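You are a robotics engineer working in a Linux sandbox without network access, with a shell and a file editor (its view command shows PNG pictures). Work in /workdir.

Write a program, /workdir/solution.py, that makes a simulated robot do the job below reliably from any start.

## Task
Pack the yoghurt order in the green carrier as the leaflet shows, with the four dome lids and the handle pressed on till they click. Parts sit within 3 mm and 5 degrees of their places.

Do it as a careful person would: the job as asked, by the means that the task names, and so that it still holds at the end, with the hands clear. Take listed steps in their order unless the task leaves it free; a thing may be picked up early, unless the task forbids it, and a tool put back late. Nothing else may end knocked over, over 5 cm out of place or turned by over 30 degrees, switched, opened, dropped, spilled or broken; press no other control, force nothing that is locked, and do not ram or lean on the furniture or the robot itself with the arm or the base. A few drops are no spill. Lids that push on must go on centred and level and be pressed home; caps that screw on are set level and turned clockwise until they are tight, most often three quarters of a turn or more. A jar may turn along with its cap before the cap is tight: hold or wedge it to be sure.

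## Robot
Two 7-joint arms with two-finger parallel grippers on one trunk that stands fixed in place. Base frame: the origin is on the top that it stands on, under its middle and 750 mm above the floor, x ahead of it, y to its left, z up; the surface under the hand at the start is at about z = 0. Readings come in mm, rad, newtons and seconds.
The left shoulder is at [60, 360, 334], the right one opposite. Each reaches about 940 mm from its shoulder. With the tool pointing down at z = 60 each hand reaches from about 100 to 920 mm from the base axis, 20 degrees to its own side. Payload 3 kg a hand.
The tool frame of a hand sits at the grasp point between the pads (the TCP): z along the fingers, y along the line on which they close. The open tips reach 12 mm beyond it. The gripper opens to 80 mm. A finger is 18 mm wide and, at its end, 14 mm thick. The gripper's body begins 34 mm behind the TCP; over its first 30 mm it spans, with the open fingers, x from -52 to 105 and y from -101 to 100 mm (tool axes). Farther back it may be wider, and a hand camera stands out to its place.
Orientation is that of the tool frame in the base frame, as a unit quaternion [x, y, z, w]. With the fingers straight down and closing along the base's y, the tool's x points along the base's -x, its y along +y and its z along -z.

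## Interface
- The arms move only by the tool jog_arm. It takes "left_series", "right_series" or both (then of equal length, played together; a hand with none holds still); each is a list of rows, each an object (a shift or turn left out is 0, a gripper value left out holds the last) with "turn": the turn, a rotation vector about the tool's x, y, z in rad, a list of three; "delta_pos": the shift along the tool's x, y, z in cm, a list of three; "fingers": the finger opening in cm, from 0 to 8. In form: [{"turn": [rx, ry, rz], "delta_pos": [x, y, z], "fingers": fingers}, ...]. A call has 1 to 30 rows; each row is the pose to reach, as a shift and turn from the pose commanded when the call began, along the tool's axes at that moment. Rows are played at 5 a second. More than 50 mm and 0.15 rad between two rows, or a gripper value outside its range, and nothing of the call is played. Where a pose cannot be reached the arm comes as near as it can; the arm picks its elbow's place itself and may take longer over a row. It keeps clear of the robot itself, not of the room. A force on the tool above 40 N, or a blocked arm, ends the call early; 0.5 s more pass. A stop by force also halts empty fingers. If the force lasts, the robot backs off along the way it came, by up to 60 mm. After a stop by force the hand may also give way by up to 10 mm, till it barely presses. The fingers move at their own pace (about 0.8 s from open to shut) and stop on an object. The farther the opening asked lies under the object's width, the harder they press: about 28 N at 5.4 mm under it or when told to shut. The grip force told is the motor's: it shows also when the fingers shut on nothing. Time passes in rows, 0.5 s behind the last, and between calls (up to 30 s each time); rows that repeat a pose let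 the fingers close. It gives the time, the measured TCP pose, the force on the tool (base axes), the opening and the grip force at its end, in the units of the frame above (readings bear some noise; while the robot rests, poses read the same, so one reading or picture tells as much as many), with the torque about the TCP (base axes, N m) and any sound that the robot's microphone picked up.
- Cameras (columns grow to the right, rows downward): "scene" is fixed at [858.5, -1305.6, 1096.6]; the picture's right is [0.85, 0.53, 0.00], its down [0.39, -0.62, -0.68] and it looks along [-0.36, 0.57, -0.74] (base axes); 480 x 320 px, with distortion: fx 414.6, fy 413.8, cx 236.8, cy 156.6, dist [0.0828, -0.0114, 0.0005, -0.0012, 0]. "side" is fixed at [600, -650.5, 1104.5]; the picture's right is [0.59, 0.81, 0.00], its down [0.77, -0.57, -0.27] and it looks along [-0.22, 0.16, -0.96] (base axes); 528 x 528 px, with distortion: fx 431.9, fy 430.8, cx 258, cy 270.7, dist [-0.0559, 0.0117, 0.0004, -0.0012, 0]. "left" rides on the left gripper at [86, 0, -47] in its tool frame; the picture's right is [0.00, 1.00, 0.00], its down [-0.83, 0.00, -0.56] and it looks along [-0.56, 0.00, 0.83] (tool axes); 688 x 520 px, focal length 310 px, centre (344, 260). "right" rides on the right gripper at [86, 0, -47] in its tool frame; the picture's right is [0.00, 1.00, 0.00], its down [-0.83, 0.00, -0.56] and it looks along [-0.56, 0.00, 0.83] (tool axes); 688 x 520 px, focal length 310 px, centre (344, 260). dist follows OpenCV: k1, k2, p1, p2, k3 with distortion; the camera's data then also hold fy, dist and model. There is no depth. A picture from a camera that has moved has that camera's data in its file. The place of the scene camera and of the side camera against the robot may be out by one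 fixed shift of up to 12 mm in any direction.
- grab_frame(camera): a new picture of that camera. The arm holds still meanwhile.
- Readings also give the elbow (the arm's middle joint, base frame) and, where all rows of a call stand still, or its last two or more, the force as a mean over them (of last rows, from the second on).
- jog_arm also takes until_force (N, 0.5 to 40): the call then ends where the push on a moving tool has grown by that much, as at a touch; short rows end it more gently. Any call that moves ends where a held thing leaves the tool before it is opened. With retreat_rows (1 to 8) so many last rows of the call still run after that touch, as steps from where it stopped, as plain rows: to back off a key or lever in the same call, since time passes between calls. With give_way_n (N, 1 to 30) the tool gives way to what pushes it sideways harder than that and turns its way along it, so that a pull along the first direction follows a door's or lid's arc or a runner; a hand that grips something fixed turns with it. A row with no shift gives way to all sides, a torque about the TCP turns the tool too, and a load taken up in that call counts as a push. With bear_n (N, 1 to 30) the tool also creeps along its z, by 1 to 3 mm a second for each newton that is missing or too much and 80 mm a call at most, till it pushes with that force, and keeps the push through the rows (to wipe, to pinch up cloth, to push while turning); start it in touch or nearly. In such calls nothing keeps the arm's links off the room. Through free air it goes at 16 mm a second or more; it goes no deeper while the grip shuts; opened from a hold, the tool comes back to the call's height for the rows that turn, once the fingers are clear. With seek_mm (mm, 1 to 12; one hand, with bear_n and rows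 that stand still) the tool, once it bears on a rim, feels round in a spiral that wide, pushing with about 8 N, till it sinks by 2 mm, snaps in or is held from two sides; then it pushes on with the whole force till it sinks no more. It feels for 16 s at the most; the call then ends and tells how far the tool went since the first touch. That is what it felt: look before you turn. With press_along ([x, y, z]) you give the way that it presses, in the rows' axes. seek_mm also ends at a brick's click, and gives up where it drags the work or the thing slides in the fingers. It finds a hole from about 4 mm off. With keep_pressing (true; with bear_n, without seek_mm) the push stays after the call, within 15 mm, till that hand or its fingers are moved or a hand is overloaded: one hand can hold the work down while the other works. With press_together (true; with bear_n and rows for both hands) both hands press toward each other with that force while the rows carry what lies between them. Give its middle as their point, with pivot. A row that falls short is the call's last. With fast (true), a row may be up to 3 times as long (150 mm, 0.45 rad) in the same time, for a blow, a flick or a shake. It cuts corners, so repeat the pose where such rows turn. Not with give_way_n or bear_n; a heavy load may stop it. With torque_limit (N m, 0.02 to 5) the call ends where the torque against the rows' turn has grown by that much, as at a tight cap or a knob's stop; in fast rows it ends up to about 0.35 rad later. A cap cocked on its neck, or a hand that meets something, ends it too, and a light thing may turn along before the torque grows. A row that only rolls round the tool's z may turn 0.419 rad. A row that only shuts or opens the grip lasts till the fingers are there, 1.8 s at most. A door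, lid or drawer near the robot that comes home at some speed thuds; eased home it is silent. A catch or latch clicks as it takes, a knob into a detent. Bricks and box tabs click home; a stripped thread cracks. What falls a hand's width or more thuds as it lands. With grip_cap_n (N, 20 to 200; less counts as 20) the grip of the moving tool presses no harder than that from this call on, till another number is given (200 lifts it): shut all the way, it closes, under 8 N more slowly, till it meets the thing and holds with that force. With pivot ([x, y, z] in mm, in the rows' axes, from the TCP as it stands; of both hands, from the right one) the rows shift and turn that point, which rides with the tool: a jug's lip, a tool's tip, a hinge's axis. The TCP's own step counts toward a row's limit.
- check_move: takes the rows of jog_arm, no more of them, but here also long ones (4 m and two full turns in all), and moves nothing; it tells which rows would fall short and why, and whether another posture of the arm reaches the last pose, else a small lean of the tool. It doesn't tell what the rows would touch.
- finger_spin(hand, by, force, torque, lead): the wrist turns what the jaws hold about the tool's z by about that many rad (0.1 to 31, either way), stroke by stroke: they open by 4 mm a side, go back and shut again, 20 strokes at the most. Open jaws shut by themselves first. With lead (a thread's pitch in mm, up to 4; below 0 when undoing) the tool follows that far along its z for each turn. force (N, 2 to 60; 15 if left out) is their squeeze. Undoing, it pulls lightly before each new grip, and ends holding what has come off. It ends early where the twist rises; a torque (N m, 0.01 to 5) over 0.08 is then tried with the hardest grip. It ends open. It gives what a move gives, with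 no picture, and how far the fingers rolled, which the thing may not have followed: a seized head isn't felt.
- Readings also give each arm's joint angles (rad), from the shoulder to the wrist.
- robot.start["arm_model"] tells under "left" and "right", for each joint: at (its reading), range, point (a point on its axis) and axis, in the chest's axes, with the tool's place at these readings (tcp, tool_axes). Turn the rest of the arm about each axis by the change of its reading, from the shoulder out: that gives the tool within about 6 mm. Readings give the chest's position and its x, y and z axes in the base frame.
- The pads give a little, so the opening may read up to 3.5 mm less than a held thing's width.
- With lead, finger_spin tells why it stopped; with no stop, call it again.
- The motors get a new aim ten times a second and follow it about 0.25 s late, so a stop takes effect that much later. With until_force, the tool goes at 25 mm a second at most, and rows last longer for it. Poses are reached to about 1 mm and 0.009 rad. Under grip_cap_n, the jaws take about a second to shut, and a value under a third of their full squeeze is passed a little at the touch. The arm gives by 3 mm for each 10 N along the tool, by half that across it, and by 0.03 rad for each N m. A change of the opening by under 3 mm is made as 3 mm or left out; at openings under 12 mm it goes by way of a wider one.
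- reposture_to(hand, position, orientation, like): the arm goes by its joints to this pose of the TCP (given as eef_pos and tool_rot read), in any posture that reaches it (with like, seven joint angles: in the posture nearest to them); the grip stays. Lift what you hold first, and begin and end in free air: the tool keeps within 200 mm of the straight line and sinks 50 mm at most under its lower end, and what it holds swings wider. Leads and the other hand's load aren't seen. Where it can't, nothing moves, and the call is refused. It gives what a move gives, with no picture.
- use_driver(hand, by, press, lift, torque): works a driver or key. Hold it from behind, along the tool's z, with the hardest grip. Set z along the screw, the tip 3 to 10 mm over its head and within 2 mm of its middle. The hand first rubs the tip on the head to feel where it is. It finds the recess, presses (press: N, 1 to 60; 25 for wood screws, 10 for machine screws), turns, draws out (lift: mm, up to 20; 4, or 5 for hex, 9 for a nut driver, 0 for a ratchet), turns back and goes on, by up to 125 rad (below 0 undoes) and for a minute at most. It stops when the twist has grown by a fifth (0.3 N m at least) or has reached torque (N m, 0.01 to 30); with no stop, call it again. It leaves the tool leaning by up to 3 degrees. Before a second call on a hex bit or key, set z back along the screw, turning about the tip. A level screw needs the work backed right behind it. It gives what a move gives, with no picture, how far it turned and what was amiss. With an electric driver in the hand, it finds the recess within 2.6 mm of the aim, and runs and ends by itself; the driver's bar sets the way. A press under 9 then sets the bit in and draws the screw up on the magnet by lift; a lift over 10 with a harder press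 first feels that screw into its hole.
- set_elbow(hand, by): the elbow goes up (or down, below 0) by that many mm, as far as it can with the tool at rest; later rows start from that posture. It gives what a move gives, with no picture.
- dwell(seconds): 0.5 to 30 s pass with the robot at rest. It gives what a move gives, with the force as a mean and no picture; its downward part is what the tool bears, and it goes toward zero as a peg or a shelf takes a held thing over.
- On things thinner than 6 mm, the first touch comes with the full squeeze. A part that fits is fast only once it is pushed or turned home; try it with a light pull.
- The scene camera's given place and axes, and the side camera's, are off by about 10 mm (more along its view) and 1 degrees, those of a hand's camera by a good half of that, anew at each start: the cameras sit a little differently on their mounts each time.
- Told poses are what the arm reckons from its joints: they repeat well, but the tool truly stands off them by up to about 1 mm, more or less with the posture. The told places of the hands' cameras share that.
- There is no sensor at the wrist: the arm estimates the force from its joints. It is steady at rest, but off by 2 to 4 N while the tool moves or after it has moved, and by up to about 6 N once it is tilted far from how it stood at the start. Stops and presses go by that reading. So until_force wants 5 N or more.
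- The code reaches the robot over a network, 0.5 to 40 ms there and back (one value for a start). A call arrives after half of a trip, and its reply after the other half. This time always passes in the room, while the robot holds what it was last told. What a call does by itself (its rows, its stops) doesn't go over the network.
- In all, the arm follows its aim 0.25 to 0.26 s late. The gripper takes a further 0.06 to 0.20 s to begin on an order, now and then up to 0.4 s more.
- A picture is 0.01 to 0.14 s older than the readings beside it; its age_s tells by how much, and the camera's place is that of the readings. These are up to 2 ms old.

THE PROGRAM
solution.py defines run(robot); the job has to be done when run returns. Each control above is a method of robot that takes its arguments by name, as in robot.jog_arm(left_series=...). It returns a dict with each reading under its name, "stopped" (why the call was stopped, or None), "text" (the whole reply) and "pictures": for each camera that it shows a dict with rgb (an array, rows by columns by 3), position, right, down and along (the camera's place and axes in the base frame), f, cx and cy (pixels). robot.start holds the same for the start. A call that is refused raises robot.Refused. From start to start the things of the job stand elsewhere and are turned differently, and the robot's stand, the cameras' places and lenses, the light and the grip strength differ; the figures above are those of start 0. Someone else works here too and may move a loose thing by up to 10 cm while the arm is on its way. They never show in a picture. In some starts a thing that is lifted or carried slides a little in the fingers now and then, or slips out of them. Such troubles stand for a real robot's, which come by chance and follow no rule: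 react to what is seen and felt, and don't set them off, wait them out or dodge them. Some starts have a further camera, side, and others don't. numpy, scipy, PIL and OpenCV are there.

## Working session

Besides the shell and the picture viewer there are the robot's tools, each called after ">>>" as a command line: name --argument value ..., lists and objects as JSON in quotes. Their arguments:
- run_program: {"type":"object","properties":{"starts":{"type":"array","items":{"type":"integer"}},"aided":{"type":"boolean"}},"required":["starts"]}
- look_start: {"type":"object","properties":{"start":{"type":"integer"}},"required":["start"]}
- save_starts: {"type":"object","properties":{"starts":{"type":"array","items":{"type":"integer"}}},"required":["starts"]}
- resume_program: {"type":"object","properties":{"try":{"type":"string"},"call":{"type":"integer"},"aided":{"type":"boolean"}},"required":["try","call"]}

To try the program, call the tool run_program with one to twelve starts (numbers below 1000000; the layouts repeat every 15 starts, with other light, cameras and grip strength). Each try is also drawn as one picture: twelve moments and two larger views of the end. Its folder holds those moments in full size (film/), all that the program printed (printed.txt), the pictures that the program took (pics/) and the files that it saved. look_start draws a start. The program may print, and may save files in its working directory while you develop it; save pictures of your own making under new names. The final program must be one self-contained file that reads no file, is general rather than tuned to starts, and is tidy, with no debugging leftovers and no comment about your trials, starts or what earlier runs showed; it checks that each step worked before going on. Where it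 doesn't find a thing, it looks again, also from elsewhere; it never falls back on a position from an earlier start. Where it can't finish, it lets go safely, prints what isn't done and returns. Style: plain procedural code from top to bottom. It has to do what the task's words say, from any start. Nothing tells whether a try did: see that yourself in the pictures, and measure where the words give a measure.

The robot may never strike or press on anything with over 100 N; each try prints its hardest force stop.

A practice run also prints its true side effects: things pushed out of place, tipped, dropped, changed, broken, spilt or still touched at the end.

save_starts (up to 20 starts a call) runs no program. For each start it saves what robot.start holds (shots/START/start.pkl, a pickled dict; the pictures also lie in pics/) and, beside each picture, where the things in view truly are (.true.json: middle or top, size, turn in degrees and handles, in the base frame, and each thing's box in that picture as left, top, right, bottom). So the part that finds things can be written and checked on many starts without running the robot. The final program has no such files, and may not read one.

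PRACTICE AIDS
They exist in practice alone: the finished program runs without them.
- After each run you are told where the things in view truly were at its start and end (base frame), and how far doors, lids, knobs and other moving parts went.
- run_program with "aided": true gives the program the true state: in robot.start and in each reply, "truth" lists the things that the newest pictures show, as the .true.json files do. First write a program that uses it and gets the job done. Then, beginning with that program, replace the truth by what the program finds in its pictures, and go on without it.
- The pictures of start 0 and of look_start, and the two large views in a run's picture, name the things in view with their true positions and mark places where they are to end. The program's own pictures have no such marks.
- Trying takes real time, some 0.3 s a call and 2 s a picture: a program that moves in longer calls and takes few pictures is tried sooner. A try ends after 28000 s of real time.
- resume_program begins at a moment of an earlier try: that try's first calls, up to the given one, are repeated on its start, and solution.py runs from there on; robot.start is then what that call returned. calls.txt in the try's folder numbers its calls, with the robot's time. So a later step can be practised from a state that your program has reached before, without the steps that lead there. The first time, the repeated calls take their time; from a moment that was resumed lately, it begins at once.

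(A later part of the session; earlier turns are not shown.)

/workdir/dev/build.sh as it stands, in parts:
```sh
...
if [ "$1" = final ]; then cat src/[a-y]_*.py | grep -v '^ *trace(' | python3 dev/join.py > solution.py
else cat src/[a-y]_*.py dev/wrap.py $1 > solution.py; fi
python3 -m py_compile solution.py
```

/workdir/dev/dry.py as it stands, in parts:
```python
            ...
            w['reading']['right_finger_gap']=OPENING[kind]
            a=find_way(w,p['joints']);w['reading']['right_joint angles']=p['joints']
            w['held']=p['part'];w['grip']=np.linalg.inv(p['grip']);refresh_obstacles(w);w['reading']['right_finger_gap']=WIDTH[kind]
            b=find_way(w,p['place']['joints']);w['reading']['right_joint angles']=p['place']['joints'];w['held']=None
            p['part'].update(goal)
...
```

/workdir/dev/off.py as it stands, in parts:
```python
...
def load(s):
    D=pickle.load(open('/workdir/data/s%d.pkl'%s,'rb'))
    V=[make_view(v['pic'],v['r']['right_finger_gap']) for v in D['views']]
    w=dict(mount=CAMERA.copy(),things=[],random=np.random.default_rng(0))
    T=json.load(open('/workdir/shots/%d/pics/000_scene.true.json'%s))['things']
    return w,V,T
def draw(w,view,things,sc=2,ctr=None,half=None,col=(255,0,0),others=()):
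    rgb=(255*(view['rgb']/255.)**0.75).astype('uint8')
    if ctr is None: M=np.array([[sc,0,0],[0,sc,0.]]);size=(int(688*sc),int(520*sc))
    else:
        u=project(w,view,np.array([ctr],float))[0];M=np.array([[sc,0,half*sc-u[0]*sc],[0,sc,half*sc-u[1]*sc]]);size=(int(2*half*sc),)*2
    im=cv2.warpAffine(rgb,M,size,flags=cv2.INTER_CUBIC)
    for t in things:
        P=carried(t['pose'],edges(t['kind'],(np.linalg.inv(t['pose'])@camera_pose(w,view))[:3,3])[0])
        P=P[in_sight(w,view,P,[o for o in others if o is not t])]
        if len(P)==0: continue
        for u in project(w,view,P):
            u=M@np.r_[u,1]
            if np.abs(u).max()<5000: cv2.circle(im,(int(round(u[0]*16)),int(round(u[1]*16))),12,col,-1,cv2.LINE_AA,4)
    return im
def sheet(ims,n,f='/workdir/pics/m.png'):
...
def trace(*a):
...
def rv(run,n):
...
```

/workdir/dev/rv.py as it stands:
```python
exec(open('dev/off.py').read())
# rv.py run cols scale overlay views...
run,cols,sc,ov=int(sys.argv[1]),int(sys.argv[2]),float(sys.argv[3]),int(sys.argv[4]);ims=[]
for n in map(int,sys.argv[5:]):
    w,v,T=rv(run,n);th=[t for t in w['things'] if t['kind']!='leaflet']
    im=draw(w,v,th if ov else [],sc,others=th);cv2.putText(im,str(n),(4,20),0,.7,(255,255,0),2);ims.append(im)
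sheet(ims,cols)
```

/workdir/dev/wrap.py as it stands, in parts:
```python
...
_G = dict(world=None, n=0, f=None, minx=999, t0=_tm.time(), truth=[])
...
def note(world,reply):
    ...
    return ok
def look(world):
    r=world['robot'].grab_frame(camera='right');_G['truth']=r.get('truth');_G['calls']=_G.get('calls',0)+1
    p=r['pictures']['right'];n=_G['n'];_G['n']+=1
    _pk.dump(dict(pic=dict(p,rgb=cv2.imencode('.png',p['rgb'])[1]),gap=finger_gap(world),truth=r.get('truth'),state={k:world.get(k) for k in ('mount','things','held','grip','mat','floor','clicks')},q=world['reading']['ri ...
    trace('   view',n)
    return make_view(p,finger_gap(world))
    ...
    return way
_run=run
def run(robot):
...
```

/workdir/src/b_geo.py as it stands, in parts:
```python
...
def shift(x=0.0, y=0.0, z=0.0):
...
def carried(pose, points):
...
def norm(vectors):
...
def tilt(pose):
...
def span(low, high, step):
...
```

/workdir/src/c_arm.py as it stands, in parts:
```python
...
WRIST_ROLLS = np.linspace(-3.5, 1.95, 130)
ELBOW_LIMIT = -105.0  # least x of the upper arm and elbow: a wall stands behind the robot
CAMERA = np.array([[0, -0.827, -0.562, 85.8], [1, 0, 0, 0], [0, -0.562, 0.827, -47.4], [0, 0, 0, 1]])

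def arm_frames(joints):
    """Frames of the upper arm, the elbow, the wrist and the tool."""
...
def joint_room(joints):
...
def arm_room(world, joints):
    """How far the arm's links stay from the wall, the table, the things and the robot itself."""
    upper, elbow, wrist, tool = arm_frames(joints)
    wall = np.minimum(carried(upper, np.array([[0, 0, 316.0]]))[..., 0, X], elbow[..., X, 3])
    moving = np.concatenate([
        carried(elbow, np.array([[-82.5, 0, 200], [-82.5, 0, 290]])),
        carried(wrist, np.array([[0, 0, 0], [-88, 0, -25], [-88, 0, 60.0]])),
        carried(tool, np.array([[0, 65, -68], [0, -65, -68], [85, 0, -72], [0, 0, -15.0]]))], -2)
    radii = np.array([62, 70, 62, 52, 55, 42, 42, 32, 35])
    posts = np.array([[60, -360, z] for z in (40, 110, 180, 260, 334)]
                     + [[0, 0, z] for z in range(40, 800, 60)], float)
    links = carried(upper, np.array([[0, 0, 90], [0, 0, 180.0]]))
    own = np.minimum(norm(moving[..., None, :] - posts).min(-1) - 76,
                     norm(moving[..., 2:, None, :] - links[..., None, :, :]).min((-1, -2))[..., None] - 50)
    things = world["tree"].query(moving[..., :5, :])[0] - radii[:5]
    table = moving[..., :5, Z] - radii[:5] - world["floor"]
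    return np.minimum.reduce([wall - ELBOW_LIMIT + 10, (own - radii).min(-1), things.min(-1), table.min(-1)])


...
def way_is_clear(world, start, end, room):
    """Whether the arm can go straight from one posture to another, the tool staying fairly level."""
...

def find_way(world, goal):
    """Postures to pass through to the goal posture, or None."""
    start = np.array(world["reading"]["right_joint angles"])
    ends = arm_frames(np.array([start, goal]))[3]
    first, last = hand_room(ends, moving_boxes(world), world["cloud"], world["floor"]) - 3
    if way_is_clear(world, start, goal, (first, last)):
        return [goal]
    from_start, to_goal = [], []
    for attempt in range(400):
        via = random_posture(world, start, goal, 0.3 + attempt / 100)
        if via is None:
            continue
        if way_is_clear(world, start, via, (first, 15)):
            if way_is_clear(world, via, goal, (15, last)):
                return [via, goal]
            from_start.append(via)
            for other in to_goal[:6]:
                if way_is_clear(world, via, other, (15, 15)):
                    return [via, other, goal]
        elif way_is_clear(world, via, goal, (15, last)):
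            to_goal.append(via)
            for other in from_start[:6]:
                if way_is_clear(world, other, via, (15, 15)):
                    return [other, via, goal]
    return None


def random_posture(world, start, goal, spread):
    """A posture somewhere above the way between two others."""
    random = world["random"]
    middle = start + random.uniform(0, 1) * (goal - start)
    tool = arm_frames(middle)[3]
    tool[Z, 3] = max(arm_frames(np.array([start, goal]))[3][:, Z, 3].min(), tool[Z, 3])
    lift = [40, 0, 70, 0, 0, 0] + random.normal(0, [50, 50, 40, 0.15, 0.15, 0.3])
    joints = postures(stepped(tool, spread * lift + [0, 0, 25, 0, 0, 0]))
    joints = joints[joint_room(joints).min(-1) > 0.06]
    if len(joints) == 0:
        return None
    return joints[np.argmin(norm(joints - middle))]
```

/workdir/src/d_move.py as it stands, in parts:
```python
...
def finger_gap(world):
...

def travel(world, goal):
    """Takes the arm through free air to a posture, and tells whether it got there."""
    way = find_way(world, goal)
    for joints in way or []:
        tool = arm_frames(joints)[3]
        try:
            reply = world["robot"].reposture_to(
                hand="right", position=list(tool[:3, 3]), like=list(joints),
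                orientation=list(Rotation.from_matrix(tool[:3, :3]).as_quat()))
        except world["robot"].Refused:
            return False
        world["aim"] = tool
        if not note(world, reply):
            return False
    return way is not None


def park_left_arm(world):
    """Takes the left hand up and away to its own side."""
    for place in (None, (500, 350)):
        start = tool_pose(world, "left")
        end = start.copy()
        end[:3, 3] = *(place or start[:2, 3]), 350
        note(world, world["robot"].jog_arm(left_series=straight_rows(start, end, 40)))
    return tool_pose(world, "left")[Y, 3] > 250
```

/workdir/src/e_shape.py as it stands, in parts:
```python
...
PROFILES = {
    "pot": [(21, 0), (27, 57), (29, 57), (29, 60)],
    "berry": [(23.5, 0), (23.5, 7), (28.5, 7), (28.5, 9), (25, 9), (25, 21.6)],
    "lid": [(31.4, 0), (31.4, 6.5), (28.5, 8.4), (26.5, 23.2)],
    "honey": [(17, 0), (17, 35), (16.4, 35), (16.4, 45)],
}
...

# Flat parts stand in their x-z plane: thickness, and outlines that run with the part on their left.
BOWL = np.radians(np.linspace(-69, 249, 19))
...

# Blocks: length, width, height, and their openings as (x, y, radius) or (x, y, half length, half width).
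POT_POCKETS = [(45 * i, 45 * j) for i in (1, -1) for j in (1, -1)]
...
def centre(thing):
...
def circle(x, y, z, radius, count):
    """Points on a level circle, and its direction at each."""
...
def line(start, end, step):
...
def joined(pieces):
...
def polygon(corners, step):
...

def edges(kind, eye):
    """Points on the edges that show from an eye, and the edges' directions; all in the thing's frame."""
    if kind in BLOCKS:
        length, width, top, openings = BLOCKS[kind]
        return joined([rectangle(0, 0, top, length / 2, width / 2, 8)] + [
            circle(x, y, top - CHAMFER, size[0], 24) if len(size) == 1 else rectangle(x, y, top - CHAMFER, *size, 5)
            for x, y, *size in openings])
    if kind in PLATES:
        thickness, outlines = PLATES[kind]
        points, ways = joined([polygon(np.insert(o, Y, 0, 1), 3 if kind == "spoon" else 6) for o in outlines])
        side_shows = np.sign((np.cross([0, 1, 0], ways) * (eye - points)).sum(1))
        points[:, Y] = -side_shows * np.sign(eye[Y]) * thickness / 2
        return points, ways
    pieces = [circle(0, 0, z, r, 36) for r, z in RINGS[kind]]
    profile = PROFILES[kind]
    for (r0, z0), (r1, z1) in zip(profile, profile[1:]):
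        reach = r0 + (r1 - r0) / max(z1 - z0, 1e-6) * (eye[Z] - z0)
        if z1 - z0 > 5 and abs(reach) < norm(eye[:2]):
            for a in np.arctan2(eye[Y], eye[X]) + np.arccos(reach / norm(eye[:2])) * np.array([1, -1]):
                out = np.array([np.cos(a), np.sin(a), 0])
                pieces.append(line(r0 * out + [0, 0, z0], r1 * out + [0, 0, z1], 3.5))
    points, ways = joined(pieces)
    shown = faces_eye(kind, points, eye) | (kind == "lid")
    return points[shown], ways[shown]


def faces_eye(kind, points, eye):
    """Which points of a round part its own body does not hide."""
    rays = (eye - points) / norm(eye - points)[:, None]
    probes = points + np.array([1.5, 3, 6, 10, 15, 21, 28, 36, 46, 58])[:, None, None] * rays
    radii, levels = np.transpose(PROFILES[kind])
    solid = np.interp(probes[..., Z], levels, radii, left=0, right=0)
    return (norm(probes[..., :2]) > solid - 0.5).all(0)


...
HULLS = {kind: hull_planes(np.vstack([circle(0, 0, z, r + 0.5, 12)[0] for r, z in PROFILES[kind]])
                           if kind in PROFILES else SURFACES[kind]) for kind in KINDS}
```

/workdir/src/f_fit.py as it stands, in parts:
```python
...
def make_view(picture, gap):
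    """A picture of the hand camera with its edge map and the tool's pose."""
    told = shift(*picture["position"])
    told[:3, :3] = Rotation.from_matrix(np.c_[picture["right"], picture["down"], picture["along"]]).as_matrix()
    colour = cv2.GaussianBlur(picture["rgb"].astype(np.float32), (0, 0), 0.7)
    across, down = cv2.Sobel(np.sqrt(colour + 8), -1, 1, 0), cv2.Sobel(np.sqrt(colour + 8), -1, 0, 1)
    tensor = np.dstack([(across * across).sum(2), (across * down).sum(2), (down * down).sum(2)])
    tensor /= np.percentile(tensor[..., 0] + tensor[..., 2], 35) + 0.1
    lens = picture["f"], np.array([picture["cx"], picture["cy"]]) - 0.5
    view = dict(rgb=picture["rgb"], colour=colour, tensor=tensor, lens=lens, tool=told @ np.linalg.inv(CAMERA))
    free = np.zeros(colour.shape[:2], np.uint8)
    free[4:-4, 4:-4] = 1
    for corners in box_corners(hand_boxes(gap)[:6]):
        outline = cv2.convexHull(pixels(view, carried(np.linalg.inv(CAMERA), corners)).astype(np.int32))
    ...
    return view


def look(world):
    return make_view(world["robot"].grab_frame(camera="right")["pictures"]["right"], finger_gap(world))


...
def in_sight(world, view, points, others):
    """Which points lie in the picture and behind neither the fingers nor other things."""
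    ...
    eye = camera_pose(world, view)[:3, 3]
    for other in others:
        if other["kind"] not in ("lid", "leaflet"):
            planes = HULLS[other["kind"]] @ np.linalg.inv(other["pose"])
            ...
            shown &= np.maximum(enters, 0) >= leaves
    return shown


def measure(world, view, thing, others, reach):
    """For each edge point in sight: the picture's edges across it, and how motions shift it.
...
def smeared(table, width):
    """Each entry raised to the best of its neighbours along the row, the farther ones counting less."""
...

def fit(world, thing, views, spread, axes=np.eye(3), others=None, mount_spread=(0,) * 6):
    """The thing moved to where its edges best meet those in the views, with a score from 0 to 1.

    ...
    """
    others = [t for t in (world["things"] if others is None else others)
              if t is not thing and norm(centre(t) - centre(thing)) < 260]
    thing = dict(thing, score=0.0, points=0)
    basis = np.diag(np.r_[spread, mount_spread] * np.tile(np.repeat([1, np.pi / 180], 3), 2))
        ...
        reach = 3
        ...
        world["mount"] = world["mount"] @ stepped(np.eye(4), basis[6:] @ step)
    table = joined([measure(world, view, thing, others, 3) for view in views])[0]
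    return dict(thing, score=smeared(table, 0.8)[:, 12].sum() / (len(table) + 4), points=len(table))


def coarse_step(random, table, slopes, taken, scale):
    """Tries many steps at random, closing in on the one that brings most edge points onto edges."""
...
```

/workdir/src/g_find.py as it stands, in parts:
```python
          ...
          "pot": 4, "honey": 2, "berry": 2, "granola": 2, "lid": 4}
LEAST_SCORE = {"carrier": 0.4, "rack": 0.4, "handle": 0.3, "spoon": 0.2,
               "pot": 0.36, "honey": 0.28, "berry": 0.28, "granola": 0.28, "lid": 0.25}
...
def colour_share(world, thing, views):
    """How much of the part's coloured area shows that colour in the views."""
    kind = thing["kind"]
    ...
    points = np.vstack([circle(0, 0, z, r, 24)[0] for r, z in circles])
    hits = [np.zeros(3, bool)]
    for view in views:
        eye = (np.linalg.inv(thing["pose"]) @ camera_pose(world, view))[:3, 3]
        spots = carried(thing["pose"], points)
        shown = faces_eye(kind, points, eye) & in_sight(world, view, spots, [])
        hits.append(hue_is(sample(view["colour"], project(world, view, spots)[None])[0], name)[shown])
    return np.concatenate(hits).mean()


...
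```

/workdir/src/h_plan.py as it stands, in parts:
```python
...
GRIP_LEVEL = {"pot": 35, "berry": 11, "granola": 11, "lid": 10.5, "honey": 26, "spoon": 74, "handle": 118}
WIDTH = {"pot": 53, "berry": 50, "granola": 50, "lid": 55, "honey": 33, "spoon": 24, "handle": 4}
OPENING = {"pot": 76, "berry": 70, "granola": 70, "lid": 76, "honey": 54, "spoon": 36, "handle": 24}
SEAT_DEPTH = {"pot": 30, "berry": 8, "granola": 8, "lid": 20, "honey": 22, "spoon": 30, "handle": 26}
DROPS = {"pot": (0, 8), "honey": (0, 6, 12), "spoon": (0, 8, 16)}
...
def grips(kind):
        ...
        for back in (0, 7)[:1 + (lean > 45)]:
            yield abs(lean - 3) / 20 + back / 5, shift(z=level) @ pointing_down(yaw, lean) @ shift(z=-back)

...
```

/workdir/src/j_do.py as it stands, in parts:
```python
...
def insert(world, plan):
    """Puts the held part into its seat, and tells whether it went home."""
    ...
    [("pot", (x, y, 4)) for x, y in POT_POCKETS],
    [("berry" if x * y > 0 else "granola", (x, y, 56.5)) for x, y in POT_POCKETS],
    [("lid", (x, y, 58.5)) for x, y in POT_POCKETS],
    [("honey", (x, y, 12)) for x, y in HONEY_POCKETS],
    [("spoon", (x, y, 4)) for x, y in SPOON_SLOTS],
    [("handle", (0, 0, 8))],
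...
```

View /workdir/pics/m.png

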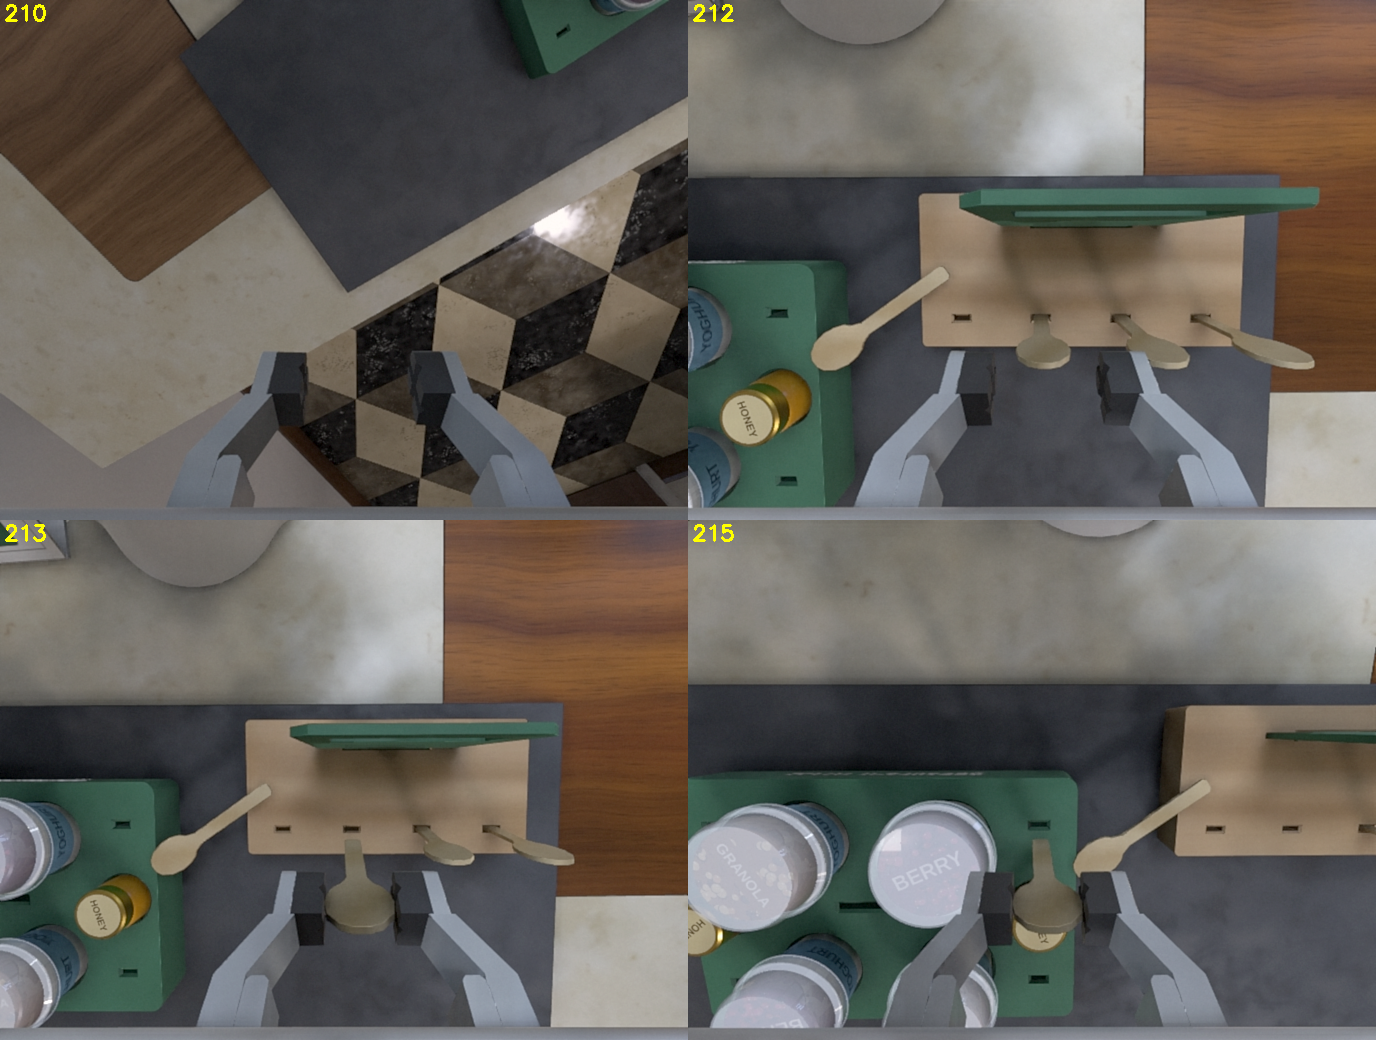

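```bash
cd /workdir; python3 - <<'E'
import re
p='src/e_shape.py';s=open(p).read()
a=s.index('# Flat parts stand');b=s.index('# Blocks: length')
s=s[:a]+'''# Flat parts stand in their x-z plane: their thickness, and the right half of their outline from the foot up.
PLATES = {
    "spoon": (2.0, [(4, 0), (4.8, 2), (4.25, 60), (5.2, 64.5), (9, 70.5), (11, 76), (12, 83), (11.3, 89.5),
                    (8.5, 95), (3.5, 99.5)]),
    "handle": (4.0, [(30, 0), (30, 26), (50, 26), (50, 130), (40, 140)]),
}
HANDLE_HOLE = [(36, 122), (36, 100)]

'''+s[b:]
a=s.index('    if kind in PLATES:\n        thickness, outlines = PLATES[kind]\n        points, ways');b=s.index('    pieces = [circle(0, 0, z, r, 36)')
s=s[:a]+'''    if kind in PLATES:
        thickness, half = PLATES[kind]
        loop = mirrored(half)
        points, ways = joined([polygon(loop, 4), line(loop[-1], loop[0], 1)] if kind == "spoon" else
                              [polygon(loop, 6), polygon(mirrored(HANDLE_HOLE), 6)])
        rim_shows = (np.cross(ways, [0, -1, 0]) * (eye - points)).sum(1) > 0
        face = np.array([0, np.copysign(thickness / 2, eye[Y]), 0])
        return joined([(points + face, ways), (points[rim_shows] - face, ways[rim_shows])])
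'''+s[b:]
s=s.replace('''def edges(kind, eye):''','''def mirrored(half):
    """The corners of a flat part's outline, from its right half."""
    return np.insert(np.vstack([half, np.multiply(half[::-1], [-1, 1])]).astype(float), Y, 0, 1)


def edges(kind, eye):''')
a=s.index('        thickness, outlines = PLATES[kind]\n        sheets');b=s.index('    radii, levels = np.transpose(PROFILES[kind])\n    bands')
s=s[:a]+'''        thickness, half = PLATES[kind]
        return np.vstack([polygon(mirrored(half) * [share, 1, 1] + [0, y, 0], 6)[0] for y in (thickness / 2, -thickness / 2)
                          for share in span(0, 1, 12 / np.max(half, 0)[0])[1:]])
'''+s[b:]
open(p,'w').write(s)
E
cat > dev/t20.py <<'E'
exec(open('dev/off.py').read())
import re
L=open('runs/007_start5/log.txt').read().split('\n')
vs=[int(L[i+1].split()[-1]) for i,l in enumerate(L) if 'lifted 23' in l]
print(vs);ims=[]
print(np.cross([0,0,1],[0,-1,0]))
for n0 in vs:
    w0,v0,T=rv(7,n0);g=w0['grip']
    for n in (n0,n0+1,n0+2):
        w,v,T=rv(7,n);p=w['held'];p['pose']=v['tool']@g
        tb=joined([measure(w,v,p,[],3)])[0];s0=smeared(tb,.8)[:,12].sum()/(len(tb)+4)
        s=fit(w,p,[v],[2,.4,2,.7,3,.7],v['tool'][:3,:3],[])
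        d=np.linalg.inv(p['pose'])@s['pose']
        tr=min([a for a in T if a['name']=='birch spoon'],key=lambda a:norm(centre(p)-a['centre']))
        print(n,'prior %.2f new %.2f'%(s0,s['score']),s['points'],'foot',d[:3,3],'grip',(d@[0,0,86,1])[:3]-[0,0,86],'| truth-prior',(tr['centre']-centre(p))@p['pose'][:3,:3],tr['tilt'],'%.1f'%tilt(p['pose']))
        if n==n0+1: ims+=[draw(w,v,[p],4,centre(p)+[0,0,15],70),draw(w,v,[s],4,centre(p)+[0,0,15],70)]
sheet(ims[::2]+ims[1::2],4)
E
python3 dev/t20.py
```

```text
[173, 213, 253, 293]
[1 0 0]
173 prior 0.54 new 0.61 75 foot [-0.16 -0.33  0.26] grip [-0.21  0.94  0.25] | truth-prior [-0.04  0.55 -0.47] 0 0.0
174 prior 0.51 new 0.59 75 foot [-0.12 -0.45  0.29] grip [-0.28  0.78  0.28] | truth-prior [ 0.48 -0.12 -0.5 ] 4 3.4
175 prior 0.52 new 0.59 75 foot [-0.04 -0.26  0.21] grip [-0.32  0.84  0.2 ] | truth-prior [ 0.16  0.3  -0.  ] 4 3.8
213 prior 0.53 new 0.61 81 foot [-0.17  0.24  0.1 ] grip [0.08 0.56 0.1 ] | truth-prior [-0.32  0.14 -0.81] 0 0.0
214 prior 0.58 new 0.68 81 foot [-0.28  0.34 -0.04] grip [ 0.09  0.52 -0.04] | truth-prior [-0.07  0.64 -0.12] 4 3.7
215 prior 0.56 new 0.67 81 foot [-0.24  0.31  0.06] grip [0.01 0.55 0.06] | truth-prior [ 0.05  0.29 -0.26] 6 5.8
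253 prior 0.05 new 0.29 81 foot [-0.42  6.66  0.05] grip [ 0.22  1.36 -0.12] | truth-prior [ 1.21  3.47 -0.32] 2 3.1
254 prior 0.04 new 0.18 81 foot [0.02 5.61 0.39] grip [-0.04  1.33  0.28] | truth-prior [ 1.74  3.73 -0.45] 4 0.0
255 prior 0.03 new 0.25 81 foot [ 0.03  3.63 -0.14] grip [ 0.26  1.04 -0.18] | truth-prior [ 0.97  3.8  -0.05] 4 0.0
293 prior 0.25 new 0.47 81 foot [ 0.36  1.99 -1.39] grip [-0.01  0.71 -1.4 ] | truth-prior [ 0.21  0.57 -0.59] 0 0.0
294 prior 0.38 new 0.65 81 foot [0.47 0.47 0.7 ] grip [-0.    1.15  0.7 ] | truth-prior [-0.03  0.31 -0.75] 2 1.0
295 prior 0.27 new 0.62 81 foot [ 0.41  1.06 -0.06] grip [ 0.13  0.89 -0.06] | truth-prior [ 0.04  1.02 -0.19] 4 2.9
```

View /workdir/pics/m.png

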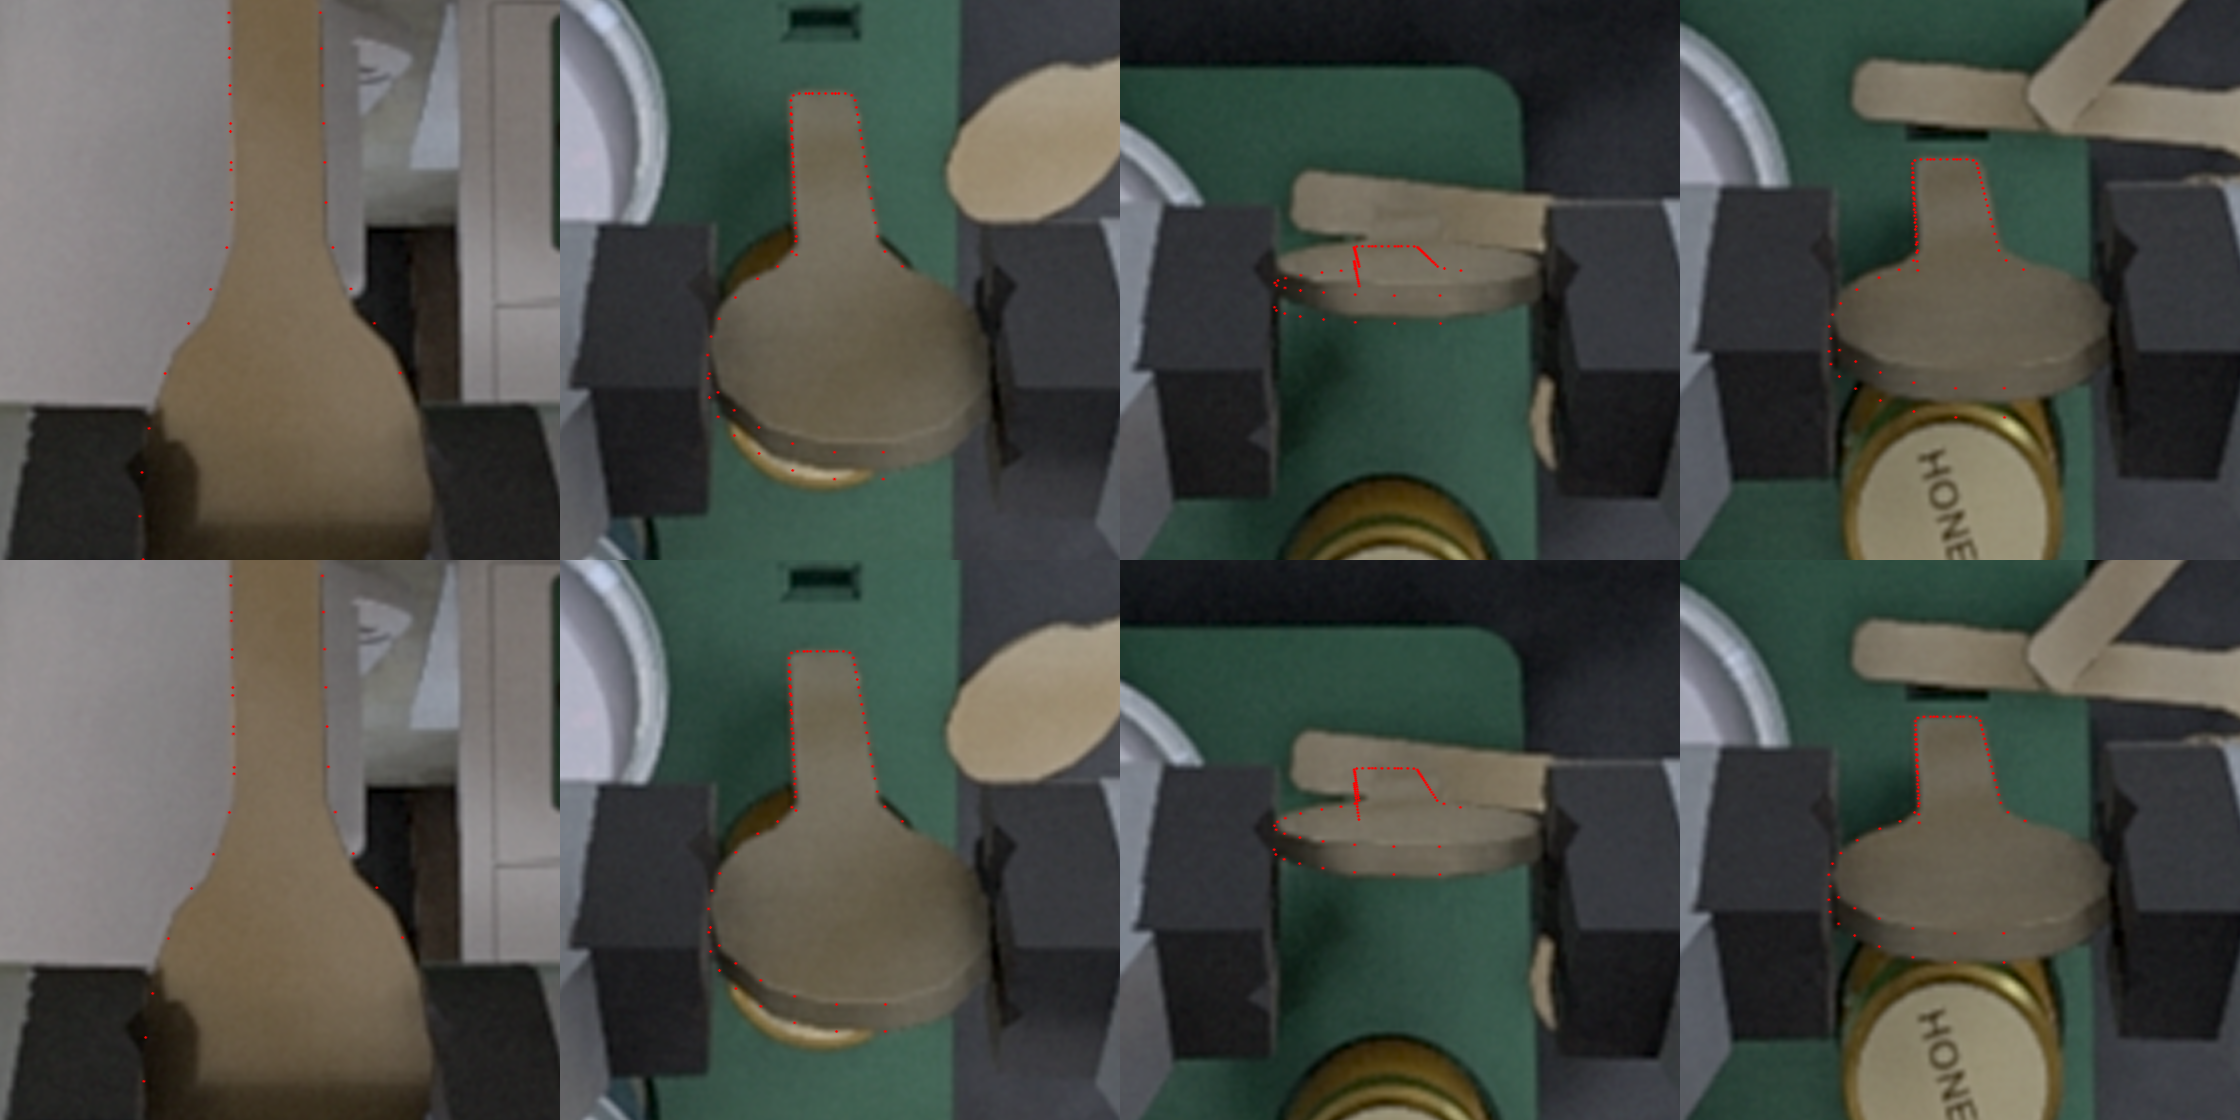

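```bash
cd /workdir; python3 - <<'E'
def sub(p,old,new):
    s=open(p).read();assert s.count(old)==1,(p,old,s.count(old));open(p,'w').write(s.replace(old,new))
# arm
p='src/c_arm.py'
sub(p,'''ELBOW_LIMIT = -105.0  # least x of the upper arm and elbow: a wall stands behind the robot
''','''ELBOW_LEAST_X, ELBOW_LEAST_Z = -100.0, 440.0  # a wall stands behind the arm, and the leaflet beside it
''')
sub(p,'''    wall = np.minimum(carried(upper, np.array([[0, 0, 316.0]]))[..., 0, X], elbow[..., X, 3])
''','''    upper_end = (upper @ shift(z=316))[..., :3, 3]
    wall = np.minimum(upper_end[..., X], elbow[..., X, 3]) - ELBOW_LEAST_X
''')
sub(p,'''np.minimum.reduce([wall - ELBOW_LIMIT + 10, (own - radii).min(-1), things.min(-1), table.min(-1)])''',
'''np.minimum.reduce([wall + 10, upper_end[..., Z] - ELBOW_LEAST_Z + 10,
                              (own - radii).min(-1), things.min(-1), table.min(-1)])''')
sub(p,'''    joints = joints[joint_room(joints).min(-1) > 0.06]
    if len''','''    joints = joints[joint_room(joints).min(-1) > 0.06]
    joints = joints[arm_room(world, joints) > 20]
    if len''')
sub(p,'''def find_way(world, goal):
    """Postures to pass through to the goal posture, or None."""''','''def find_way(world, goal, straight):
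    """Postures to pass through to the goal posture, or None; the straight way only if that is allowed."""''')
sub(p,"    if way_is_clear(world, start, goal, (first, last)):","    if straight and way_is_clear(world, start, goal, (first, last)):")
p='src/d_move.py'
s=open(p).read();a=s.index('def travel');b=s.index('def park_left')
s=s[:a]+'''def swing(world, joints):
    """Moves the arm by its joints, and tells whether it got there. The robot may refuse the way."""
    tool = arm_frames(joints)[3]
    reply = world["robot"].reposture_to(hand="right", position=list(tool[:3, 3]), like=list(joints),
                                        orientation=list(Rotation.from_matrix(tool[:3, :3]).as_quat()))
    world["aim"] = tool
    return note(world, reply)


def travel(world, goal):
    """Takes the arm through free air to a posture, and tells whether it got there."""
    for straight in (True, False, False):
        way = find_way(world, goal, straight)
        try:
            return way is not None and all(swing(world, joints) for joints in way)
        except world["robot"].Refused:
            trace("   REFUSED", np.array(world["reading"]["right_joint angles"]), way)
            continue
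    return False


'''+s[b:]
open(p,'w').write(s)
# views
p='src/f_fit.py'
sub(p,'''    return make_view(world["robot"].grab_frame(camera="right")["pictures"]["right"], finger_gap(world))
''','''    view = make_view(grab(world), finger_gap(world))
    if world["held"]:
        view["held"] = [dict(world["held"], pose=view["tool"] @ world["grip"])]
    return view
''')
sub(p,'''def look(world):''','''def grab(world):
    return world["robot"].grab_frame(camera="right")["pictures"]["right"]


def look(world):''')
sub(p,"tool=told @ np.linalg.inv(CAMERA))","tool=told @ np.linalg.inv(CAMERA), held=[])")
s=open(p).read();a=s.index('    for other in others:\n        if other["kind"] not in');b=s.index('    return shown\n')
s=s[:a]+'''    for other in others + view["held"]:
        planes = HULLS[other["kind"]] @ np.linalg.inv(other["pose"])
        start, rate = points @ planes[:, :3].T + planes[:, 3], (eye - points) @ planes[:, :3].T
        cut = -start / np.where(np.abs(rate) < 1e-9, 1e-9, rate)
        enters, leaves = np.where(rate < 0, cut, 0).max(1), np.where(rate >= 0, cut, 1).min(1)
        shown &= np.maximum(enters, 0) >= leaves
'''+s[b:]
open(p,'w').write(s)
sub(p,'''def fit(world, thing, views, spread, axes=np.eye(3), others=None, mount_spread=(0,) * 6):''','''def neighbours(world, thing):
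    """The things that may hide part of this one."""
    return [other for other in world["things"] if other is not thing and other is not world["held"]
            and other["kind"] != "leaflet" and norm(centre(other) - centre(thing)) < 260]


def scored(world, thing, views, others):
    """The thing with its number of edge points in sight, and the share of them that the views bear out."""
    table = joined([measure(world, view, thing, others, 3) for view in views])[0]
    return dict(thing, score=smeared(table, 0.8)[:, 12].sum() / (len(table) + 4), points=len(table))


def fit(world, thing, views, spread, axes=np.eye(3), others=None, mount_spread=(0,) * 6):''')
sub(p,'''    others = [t for t in (world["things"] if others is None else others)
              if t is not thing and norm(centre(t) - centre(thing)) < 260]
''','''    others = neighbours(world, thing) if others is None else others
''')
sub(p,'''    table = joined([measure(world, view, thing, others, 3) for view in views])[0]
    return dict(thing, score=smeared(table, 0.8)[:, 12].sum() / (len(table) + 4), points=len(table))


def coarse''','''    return scored(world, thing, views, others)


def coarse''')
p='src/g_find.py'
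sub(p,'''    """How much of the part's coloured area shows that colour in the views."""''','''    """How much of the part's coloured area shows that colour; a third if the views show none of the area."""''')
sub(p,'''    hits = [np.zeros(3, bool)]
''','''    hits = [np.array([True, False, False])]
''')
sub(p,'''        shown = faces_eye(kind, points, eye) & in_sight(world, view, spots, [])
''','''        shown = faces_eye(kind, points, eye) & in_sight(world, view, spots, [])
        if kind in ("pot", "honey"):
            shown &= (points * (eye - points))[:, :2].sum(1) > 0.4 * norm(points[:, :2]) * norm(eye - points)
''')
sub(p,'"spoon": 0.2,','"spoon": 0.27,')
p='dev/wrap.py'
s=open(p).read();a=s.index('def look(world)');b=s.index('_run=run')
s=s[:a]+'''def grab(world):
    r=world['robot'].grab_frame(camera='right');_G['truth']=r.get('truth');_G['calls']=_G.get('calls',0)+1
    p=r['pictures']['right'];n=_G['n'];_G['n']+=1
    _pk.dump(dict(pic=dict(p,rgb=cv2.imencode('.png',p['rgb'])[1]),gap=finger_gap(world),truth=r.get('truth'),state={k:v for k,v in world.items() if k not in ('robot','reading','cloud','tree','random')},q=world['reading']['right_joint angles'],call=_G['calls']),open('v%03d.pkl'%n,'wb'))
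    trace('   view',n)
    return p
_find_way=find_way
def find_way(world,goal,straight):
    way=_find_way(world,goal,straight)
    if way is None: trace('   NO WAY',np.array(world['reading']['right_joint angles']),goal)
    return way
'''+s[b:]
open(p,'w').write(s)
p='dev/off.py'
sub(p,"w=dict(mount=CAMERA.copy(),things=[],","w=dict(mount=CAMERA.copy(),things=[],held=None,")
s=open(p).read();a=s.index('def rv(')
s=s[:a]+'''def rundir(run): return glob.glob('/workdir/runs/%03d_*'%run)[0] if isinstance(run,int) else '/workdir/runs/%03d_start%s'%(int(run.split(':')[0]),run.split(':')[1])
def rv(run,n):
    d=pickle.load(open(rundir(run)+'/v%03d.pkl'%n,'rb'));d['pic']['rgb']=cv2.imdecode(d['pic']['rgb'],1)
    v=make_view(d['pic'],d['gap']);w=dict(d['state'],random=np.random.default_rng(0),doubt=0,reading={'right_joint angles':d['q'],'right_finger_gap':d['gap']})
    if w['held'] is not None: w['held']['pose']=v['tool']@w['grip'];v['held']=[dict(w['held'])]
    return w,v,d['truth']
def turned(*a): return ()
def truth(*a): return ''
'''
s=s.replace("P=P[in_sight(w,view,P,","P=P[in_sight(w,dict(view,held=[]),P,")
open(p,'w').write(s)
sub('dev/rv.py',"int(sys.argv[1]),","sys.argv[1],")
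sub('dev/dry.py',"find_way(w,p['joints'])","find_way(w,p['joints'],True)")
sub('dev/dry.py',"find_way(w,p['place']['joints'])","find_way(w,p['place']['joints'],True)")
p='src/h_plan.py'
sub(p,'''            yield abs(lean - 3) / 20 + back / 5, shift''','''            edge_on = kind == "spoon" and 35 < lean < 85
            yield abs(lean - 3) / 20 + back / 5 + edge_on * (2 if lean < 45 else 12), shift''')
sub(p,'"lid": 55,','"lid": 57,')
sub(p,'"lid": 20, "honey": 22, "spoon": 30','"lid": 18, "honey": 22, "spoon": 28')
p='src/j_do.py'
sub(p,'(x, y, 56.5)','(x, y, 56.3)');sub(p,'(x, y, 58.5)','(x, y, 60.5)');sub(p,'(x, y, 12))','(x, y, 12.5))');sub(p,'("spoon", (x, y, 4))','("spoon", (x, y, 6))')
E
(python3 dev/dry.py 0 1 2 3 4 5 6 7 > /tmp/d1.txt 2>&1 &  python3 dev/dry.py 8 9 10 11 12 13 14 > /tmp/d2.txt 2>&1; wait); cat /tmp/d1.txt /tmp/d2.txt
```

```text
0 c(363,-452,0)  pot: [2 l30 d0 1/1] [2 l20 d0 1/1] [2 l0 d0 1/1] [2 l10 d0 1/2] berry: [2 l30 d0 1/2] [2 l20 d0 1/2] [2 l0 d0 1/1] [1 l0 d0 1/2] lid: [2 l30 d0 2/2] [2 l20 d0 1/1] [2 l0 d0 1/1] [1 l0 d0 1/1] honey: [5 l10 d0 1/XF] [2 l0 d0 2/2] spoon: [18 l10 d16 1/XF] [11 l30 d16 2/2s] [9 l20 d16 1/3] [6 l30 d16 1/2] handle: [4 l40 d0 1/2] 78 s
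1 c(360,-510,93)  pot: [3 l20 d0 1/1] [1 l10 d0 1/1] [1 l0 d0 1/2] [9 l60 d8 2/3] berry: [3 l20 d0 1/2] [2 l10 d0 1/2] [1 l0 d0 1/1] [3 l10 d0 2/2] lid: [3 l20 d0 1/2] [1 l10 d0 1/1] [2 l0 d0 1/1] [1 l0 d0 2/2] honey: [6 l10 d0 1/2F] [2 l10 d0 2/3] spoon: [9 l30 d16 2/3] [8 l30 d16 1/3] [9 l30 d16 1/3] [6 l30 d16 1/3] handle: [5 l60 d0 1/3] 81 s
2 c(362,-425,159)  pot: [2 l30 d0 1/2] [3 l20 d0 1/3] [2 l0 d0 1/1] NONE(r362,[(144, -614, 80)]) berry: [2 l30 d0 1/2] [3 l30 d0 2/2] [2 l0 d0 1/1] [1 l0 d0 1/1] lid: [2 l30 d0 1/2] [3 l20 d0 1/2] [2 l0 d0 1/1] [1 l0 d0 1/1] honey: [5 l0 d0 1/3F] [2 l10 d0 3/2] spoon: [19 l0 d16 2/XF] [14 l40 d16 2/1s] [9 l20 d16 1/2] [6 l30 d16 1/1] handle: [3 l30 d0 1/2] 60 s
3 c(315,-488,175)  pot: [3 l40 d0 1/3] [2 l30 d0 1/2] [2 l10 d0 1/1] [1 l10 d0 1/2] berry: [3 l40 d0 1/2] [2 l30 d0 1/2] [2 l20 d0 1/2] [2 l0 d0 1/1s] lid: [4 l40 d0 1/3] [2 l30 d0 1/1] [2 l10 d0 1/1] [1 l10 d0 1/1] honey: [6 l0 d0 1/3F] NONE(r381,[(466, 22, 87)]) spoon: [24 l70 d16 3/2s] [11 l30 d16 2/3s] [9 l30 d16 2/2] [6 l30 d16 1/2] handle: [3 l40 d0 1/2] 64 s
4 c(323,-460,89)  pot: [3 l40 d0 2/3] [2 l30 d0 1/2] [2 l10 d0 1/1] NONE(r341,[(127, -837, 81)]) berry: [2 l40 d0 1/2] [2 l30 d0 1/2] [2 l10 d0 1/1] [1 l10 d0 1/2] lid: [3 l40 d0 1/2] [2 l30 d0 1/1] [2 l10 d0 1/1] [1 l10 d0 1/1] honey: [7 l10 d0 1/3F] [3 l20 d0 3/3] spoon: [10 l40 d16 2/1] [8 l30 d16 1/3] [5 l20 d16 1/1] [6 l30 d16 1/3] handle: [4 l40 d0 1/3] 83 s
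5 c(370,-499,90)  pot: [2 l20 d0 1/1] [2 l10 d0 1/1] [1 l0 d0 1/1] [4 l10 d0 1F/2] berry: [2 l20 d0 1/2] [2 l10 d0 1/2] [1 l0 d0 1/2] [0 l0 d0 1/2] lid: [2 l20 d0 1/2] [1 l10 d0 1/2] [1 l0 d0 1/1] NONE(r400,[]) honey: [4 l10 d0 1/3s] [2 l10 d0 1/2] spoon: [8 l30 d16 2/1] [8 l10 d16 1/3] [7 l20 d16 1/2] [4 l30 d8 1/3] handle: [4 l40 d0 1/2] 58 s
6 c(447,-454,176)  pot: [2 l0 d0 1/2] [1 l0 d0 1/1] [1 l0 d0 1/1] [2 l30 d0 1/2] berry: [2 l10 d0 2/2] [1 l0 d0 1/2] [1 l0 d0 1/1] [0 l0 d0 1/2] lid: [2 l0 d0 1/2] [1 l0 d0 1/1] [1 l0 d0 1/2] NONE(r452,[]) honey: [4 l10 d0 1/XF] [2 l10 d0 2/2] spoon: [11 l30 d16 2/2s] [8 l30 d16 1/3] [9 l30 d16 1/2] [4 l30 d8 1/3] handle: [4 l50 d0 1/2] 51 s
7 c(359,-453,91)  pot: [2 l30 d0 1/2] [2 l20 d0 1/1] [1 l10 d0 1/1] [1 l20 d0 1/2] berry: [2 l30 d0 1/2] [2 l20 d0 1/2] [1 l10 d0 1/1] [1 l0 d0 2/2] lid: [2 l30 d0 1/2] [2 l20 d0 1/2] [1 l10 d0 1/1] NONE(r371,[]) honey: [6 l30 d0 1/3s] NONE(r359,[(583, -121, 92)]) spoon: [9 l30 d16 1/1] [8 l20 d16 1/3] [8 l20 d16 1/2] [4 l20 d8 1/3] handle: [3 l40 d0 1/2] 46 s
8 c(308,-451,90)  pot: [3 l40 d0 1/2] [3 l30 d0 1/2] [2 l20 d0 1/2] [2 l10 d0 1/2] berry: [3 l40 d0 1/2] [3 l30 d0 1/2] [1 l20 d0 1/1] [1 l10 d0 1/1] lid: [4 l40 d0 1/2] [3 l30 d0 1/1] [2 l20 d0 1/1] [2 l10 d0 1/1] honey: [6 l10 d0 1/3F] [3 l20 d0 2/2] spoon: [12 l40 d16 2/2] [10 l30 d16 2/3] [5 l20 d16 1/1] [6 l30 d16 1/3] handle: [4 l50 d0 1/3] 123 s
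9 c(321,-449,90)  pot: [3 l40 d0 1/2] [2 l30 d0 1/2] [3 l10 d0 1/1] NONE(r334,[(145, -732, 52)]) berry: [3 l40 d0 1/2] [2 l30 d0 1/2] [3 l10 d0 1/2] [1 l10 d0 1/2] lid: [4 l40 d0 2/3] [2 l30 d0 1/1] [3 l10 d0 1/1] [1 l10 d0 1/1] honey: [6 l10 d0 1/3F] [3 l20 d0 3/2] spoon: [11 l40 d16 2/1] [9 l30 d16 1/3] [8 l30 d16 1/1] [5 l20 d16 1/3] handle: [4 l40 d0 1/2] 88 s
10 c(394,-460,169)  pot: [1 l20 d0 1/2] [2 l10 d0 1/1] [2 l10 d0 1/2] [4 l10 d0 1F/1] berry: [2 l20 d0 1/2] [2 l10 d0 1/2] [1 l0 d0 1/1] [1 l0 d0 1/2] lid: [1 l20 d0 1/2] [2 l10 d0 1/2] [1 l0 d0 1/1] [1 l0 d0 1/1] honey: NONE(r249,[(415, 21, 87), (546, -226, 86)]) NONE(r449,[(546, -226, 86)]) spoon: [16 l40 d16 1/1s] [11 l30 d16 1/3s] [9 l30 d16 3/3] [7 l30 d16 2/3] handle: [4 l40 d0 3/3] 30 s
11 c(361,-483,89)  pot: [2 l30 d0 1/2] [1 l20 d0 1/2] [2 l0 d0 1/1] [6 l0 d0 1F/2] berry: [3 l30 d0 2/2] [1 l20 d0 1/2] [2 l0 d0 2/2] [0 l0 d0 1/2] lid: [2 l30 d0 1/2] [1 l20 d0 1/1] [2 l0 d0 1/1] [1 l0 d0 1/1] honey: [5 l10 d0 1/3s] [2 l10 d0 1/2] spoon: [8 l30 d16 2/1] [8 l20 d16 1/3] [4 l10 d16 1/1] [5 l30 d16 1/3] handle: [4 l40 d0 1/2] 61 s
12 c(370,-509,90)  pot: [2 l20 d0 1/1] [1 l10 d0 1/1] [1 l0 d0 1/2] [8 l0 d0 3F/3] berry: [2 l20 d0 1/2] [1 l10 d0 1/2] [1 l0 d0 1/1] [0 l0 d0 1/2] lid: [2 l20 d0 1/1] [1 l10 d0 1/2] [1 l0 d0 1/1] [2 l0 d0 1/1] honey: [5 l10 d0 1/2s] [2 l10 d0 1/2] spoon: [8 l30 d16 2/3] [6 l30 d16 1/3] [8 l20 d16 2/1] [5 l10 d16 1/2] handle: [4 l50 d0 1/3] 67 s
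13 c(318,-455,90)  pot: [3 l40 d0 1/2] [3 l30 d0 1/2] [3 l10 d0 1/2s] [2 l10 d0 1/1] berry: [3 l40 d0 1/2] [2 l30 d0 1/2] [1 l20 d0 1/2] [1 l10 d0 1/1] lid: [4 l40 d0 1/2] [2 l30 d0 1/2] [1 l20 d0 1/2] [1 l10 d0 1/1] honey: [6 l10 d0 1/2F] [8 l60 d6 2/3] spoon: [11 l40 d16 2/1] [8 l30 d16 1/3] [8 l30 d16 1/2] [6 l30 d16 1/3] handle: [4 l40 d0 1/3] 79 s
14 c(401,-441,110)  pot: [2 l20 d0 1/2] [1 l10 d0 1/2] [1 l0 d0 1/2] [4 l10 d0 1F/2] berry: [2 l20 d0 1/2] [1 l10 d0 1/2] [3 l10 d0 1s/1] [0 l0 d0 2/2] lid: [2 l20 d0 2/2] [1 l10 d0 1/1] [1 l0 d0 1/1] [1 l0 d0 1/1] honey: [5 l10 d0 1/2s] [2 l10 d0 2/2] spoon: [8 l30 d16 2/2] [8 l30 d16 1/2] [10 l30 d16 3/3] [9 l40 d16 1/3] handle: [4 l40 d0 1/2] 57 s
```

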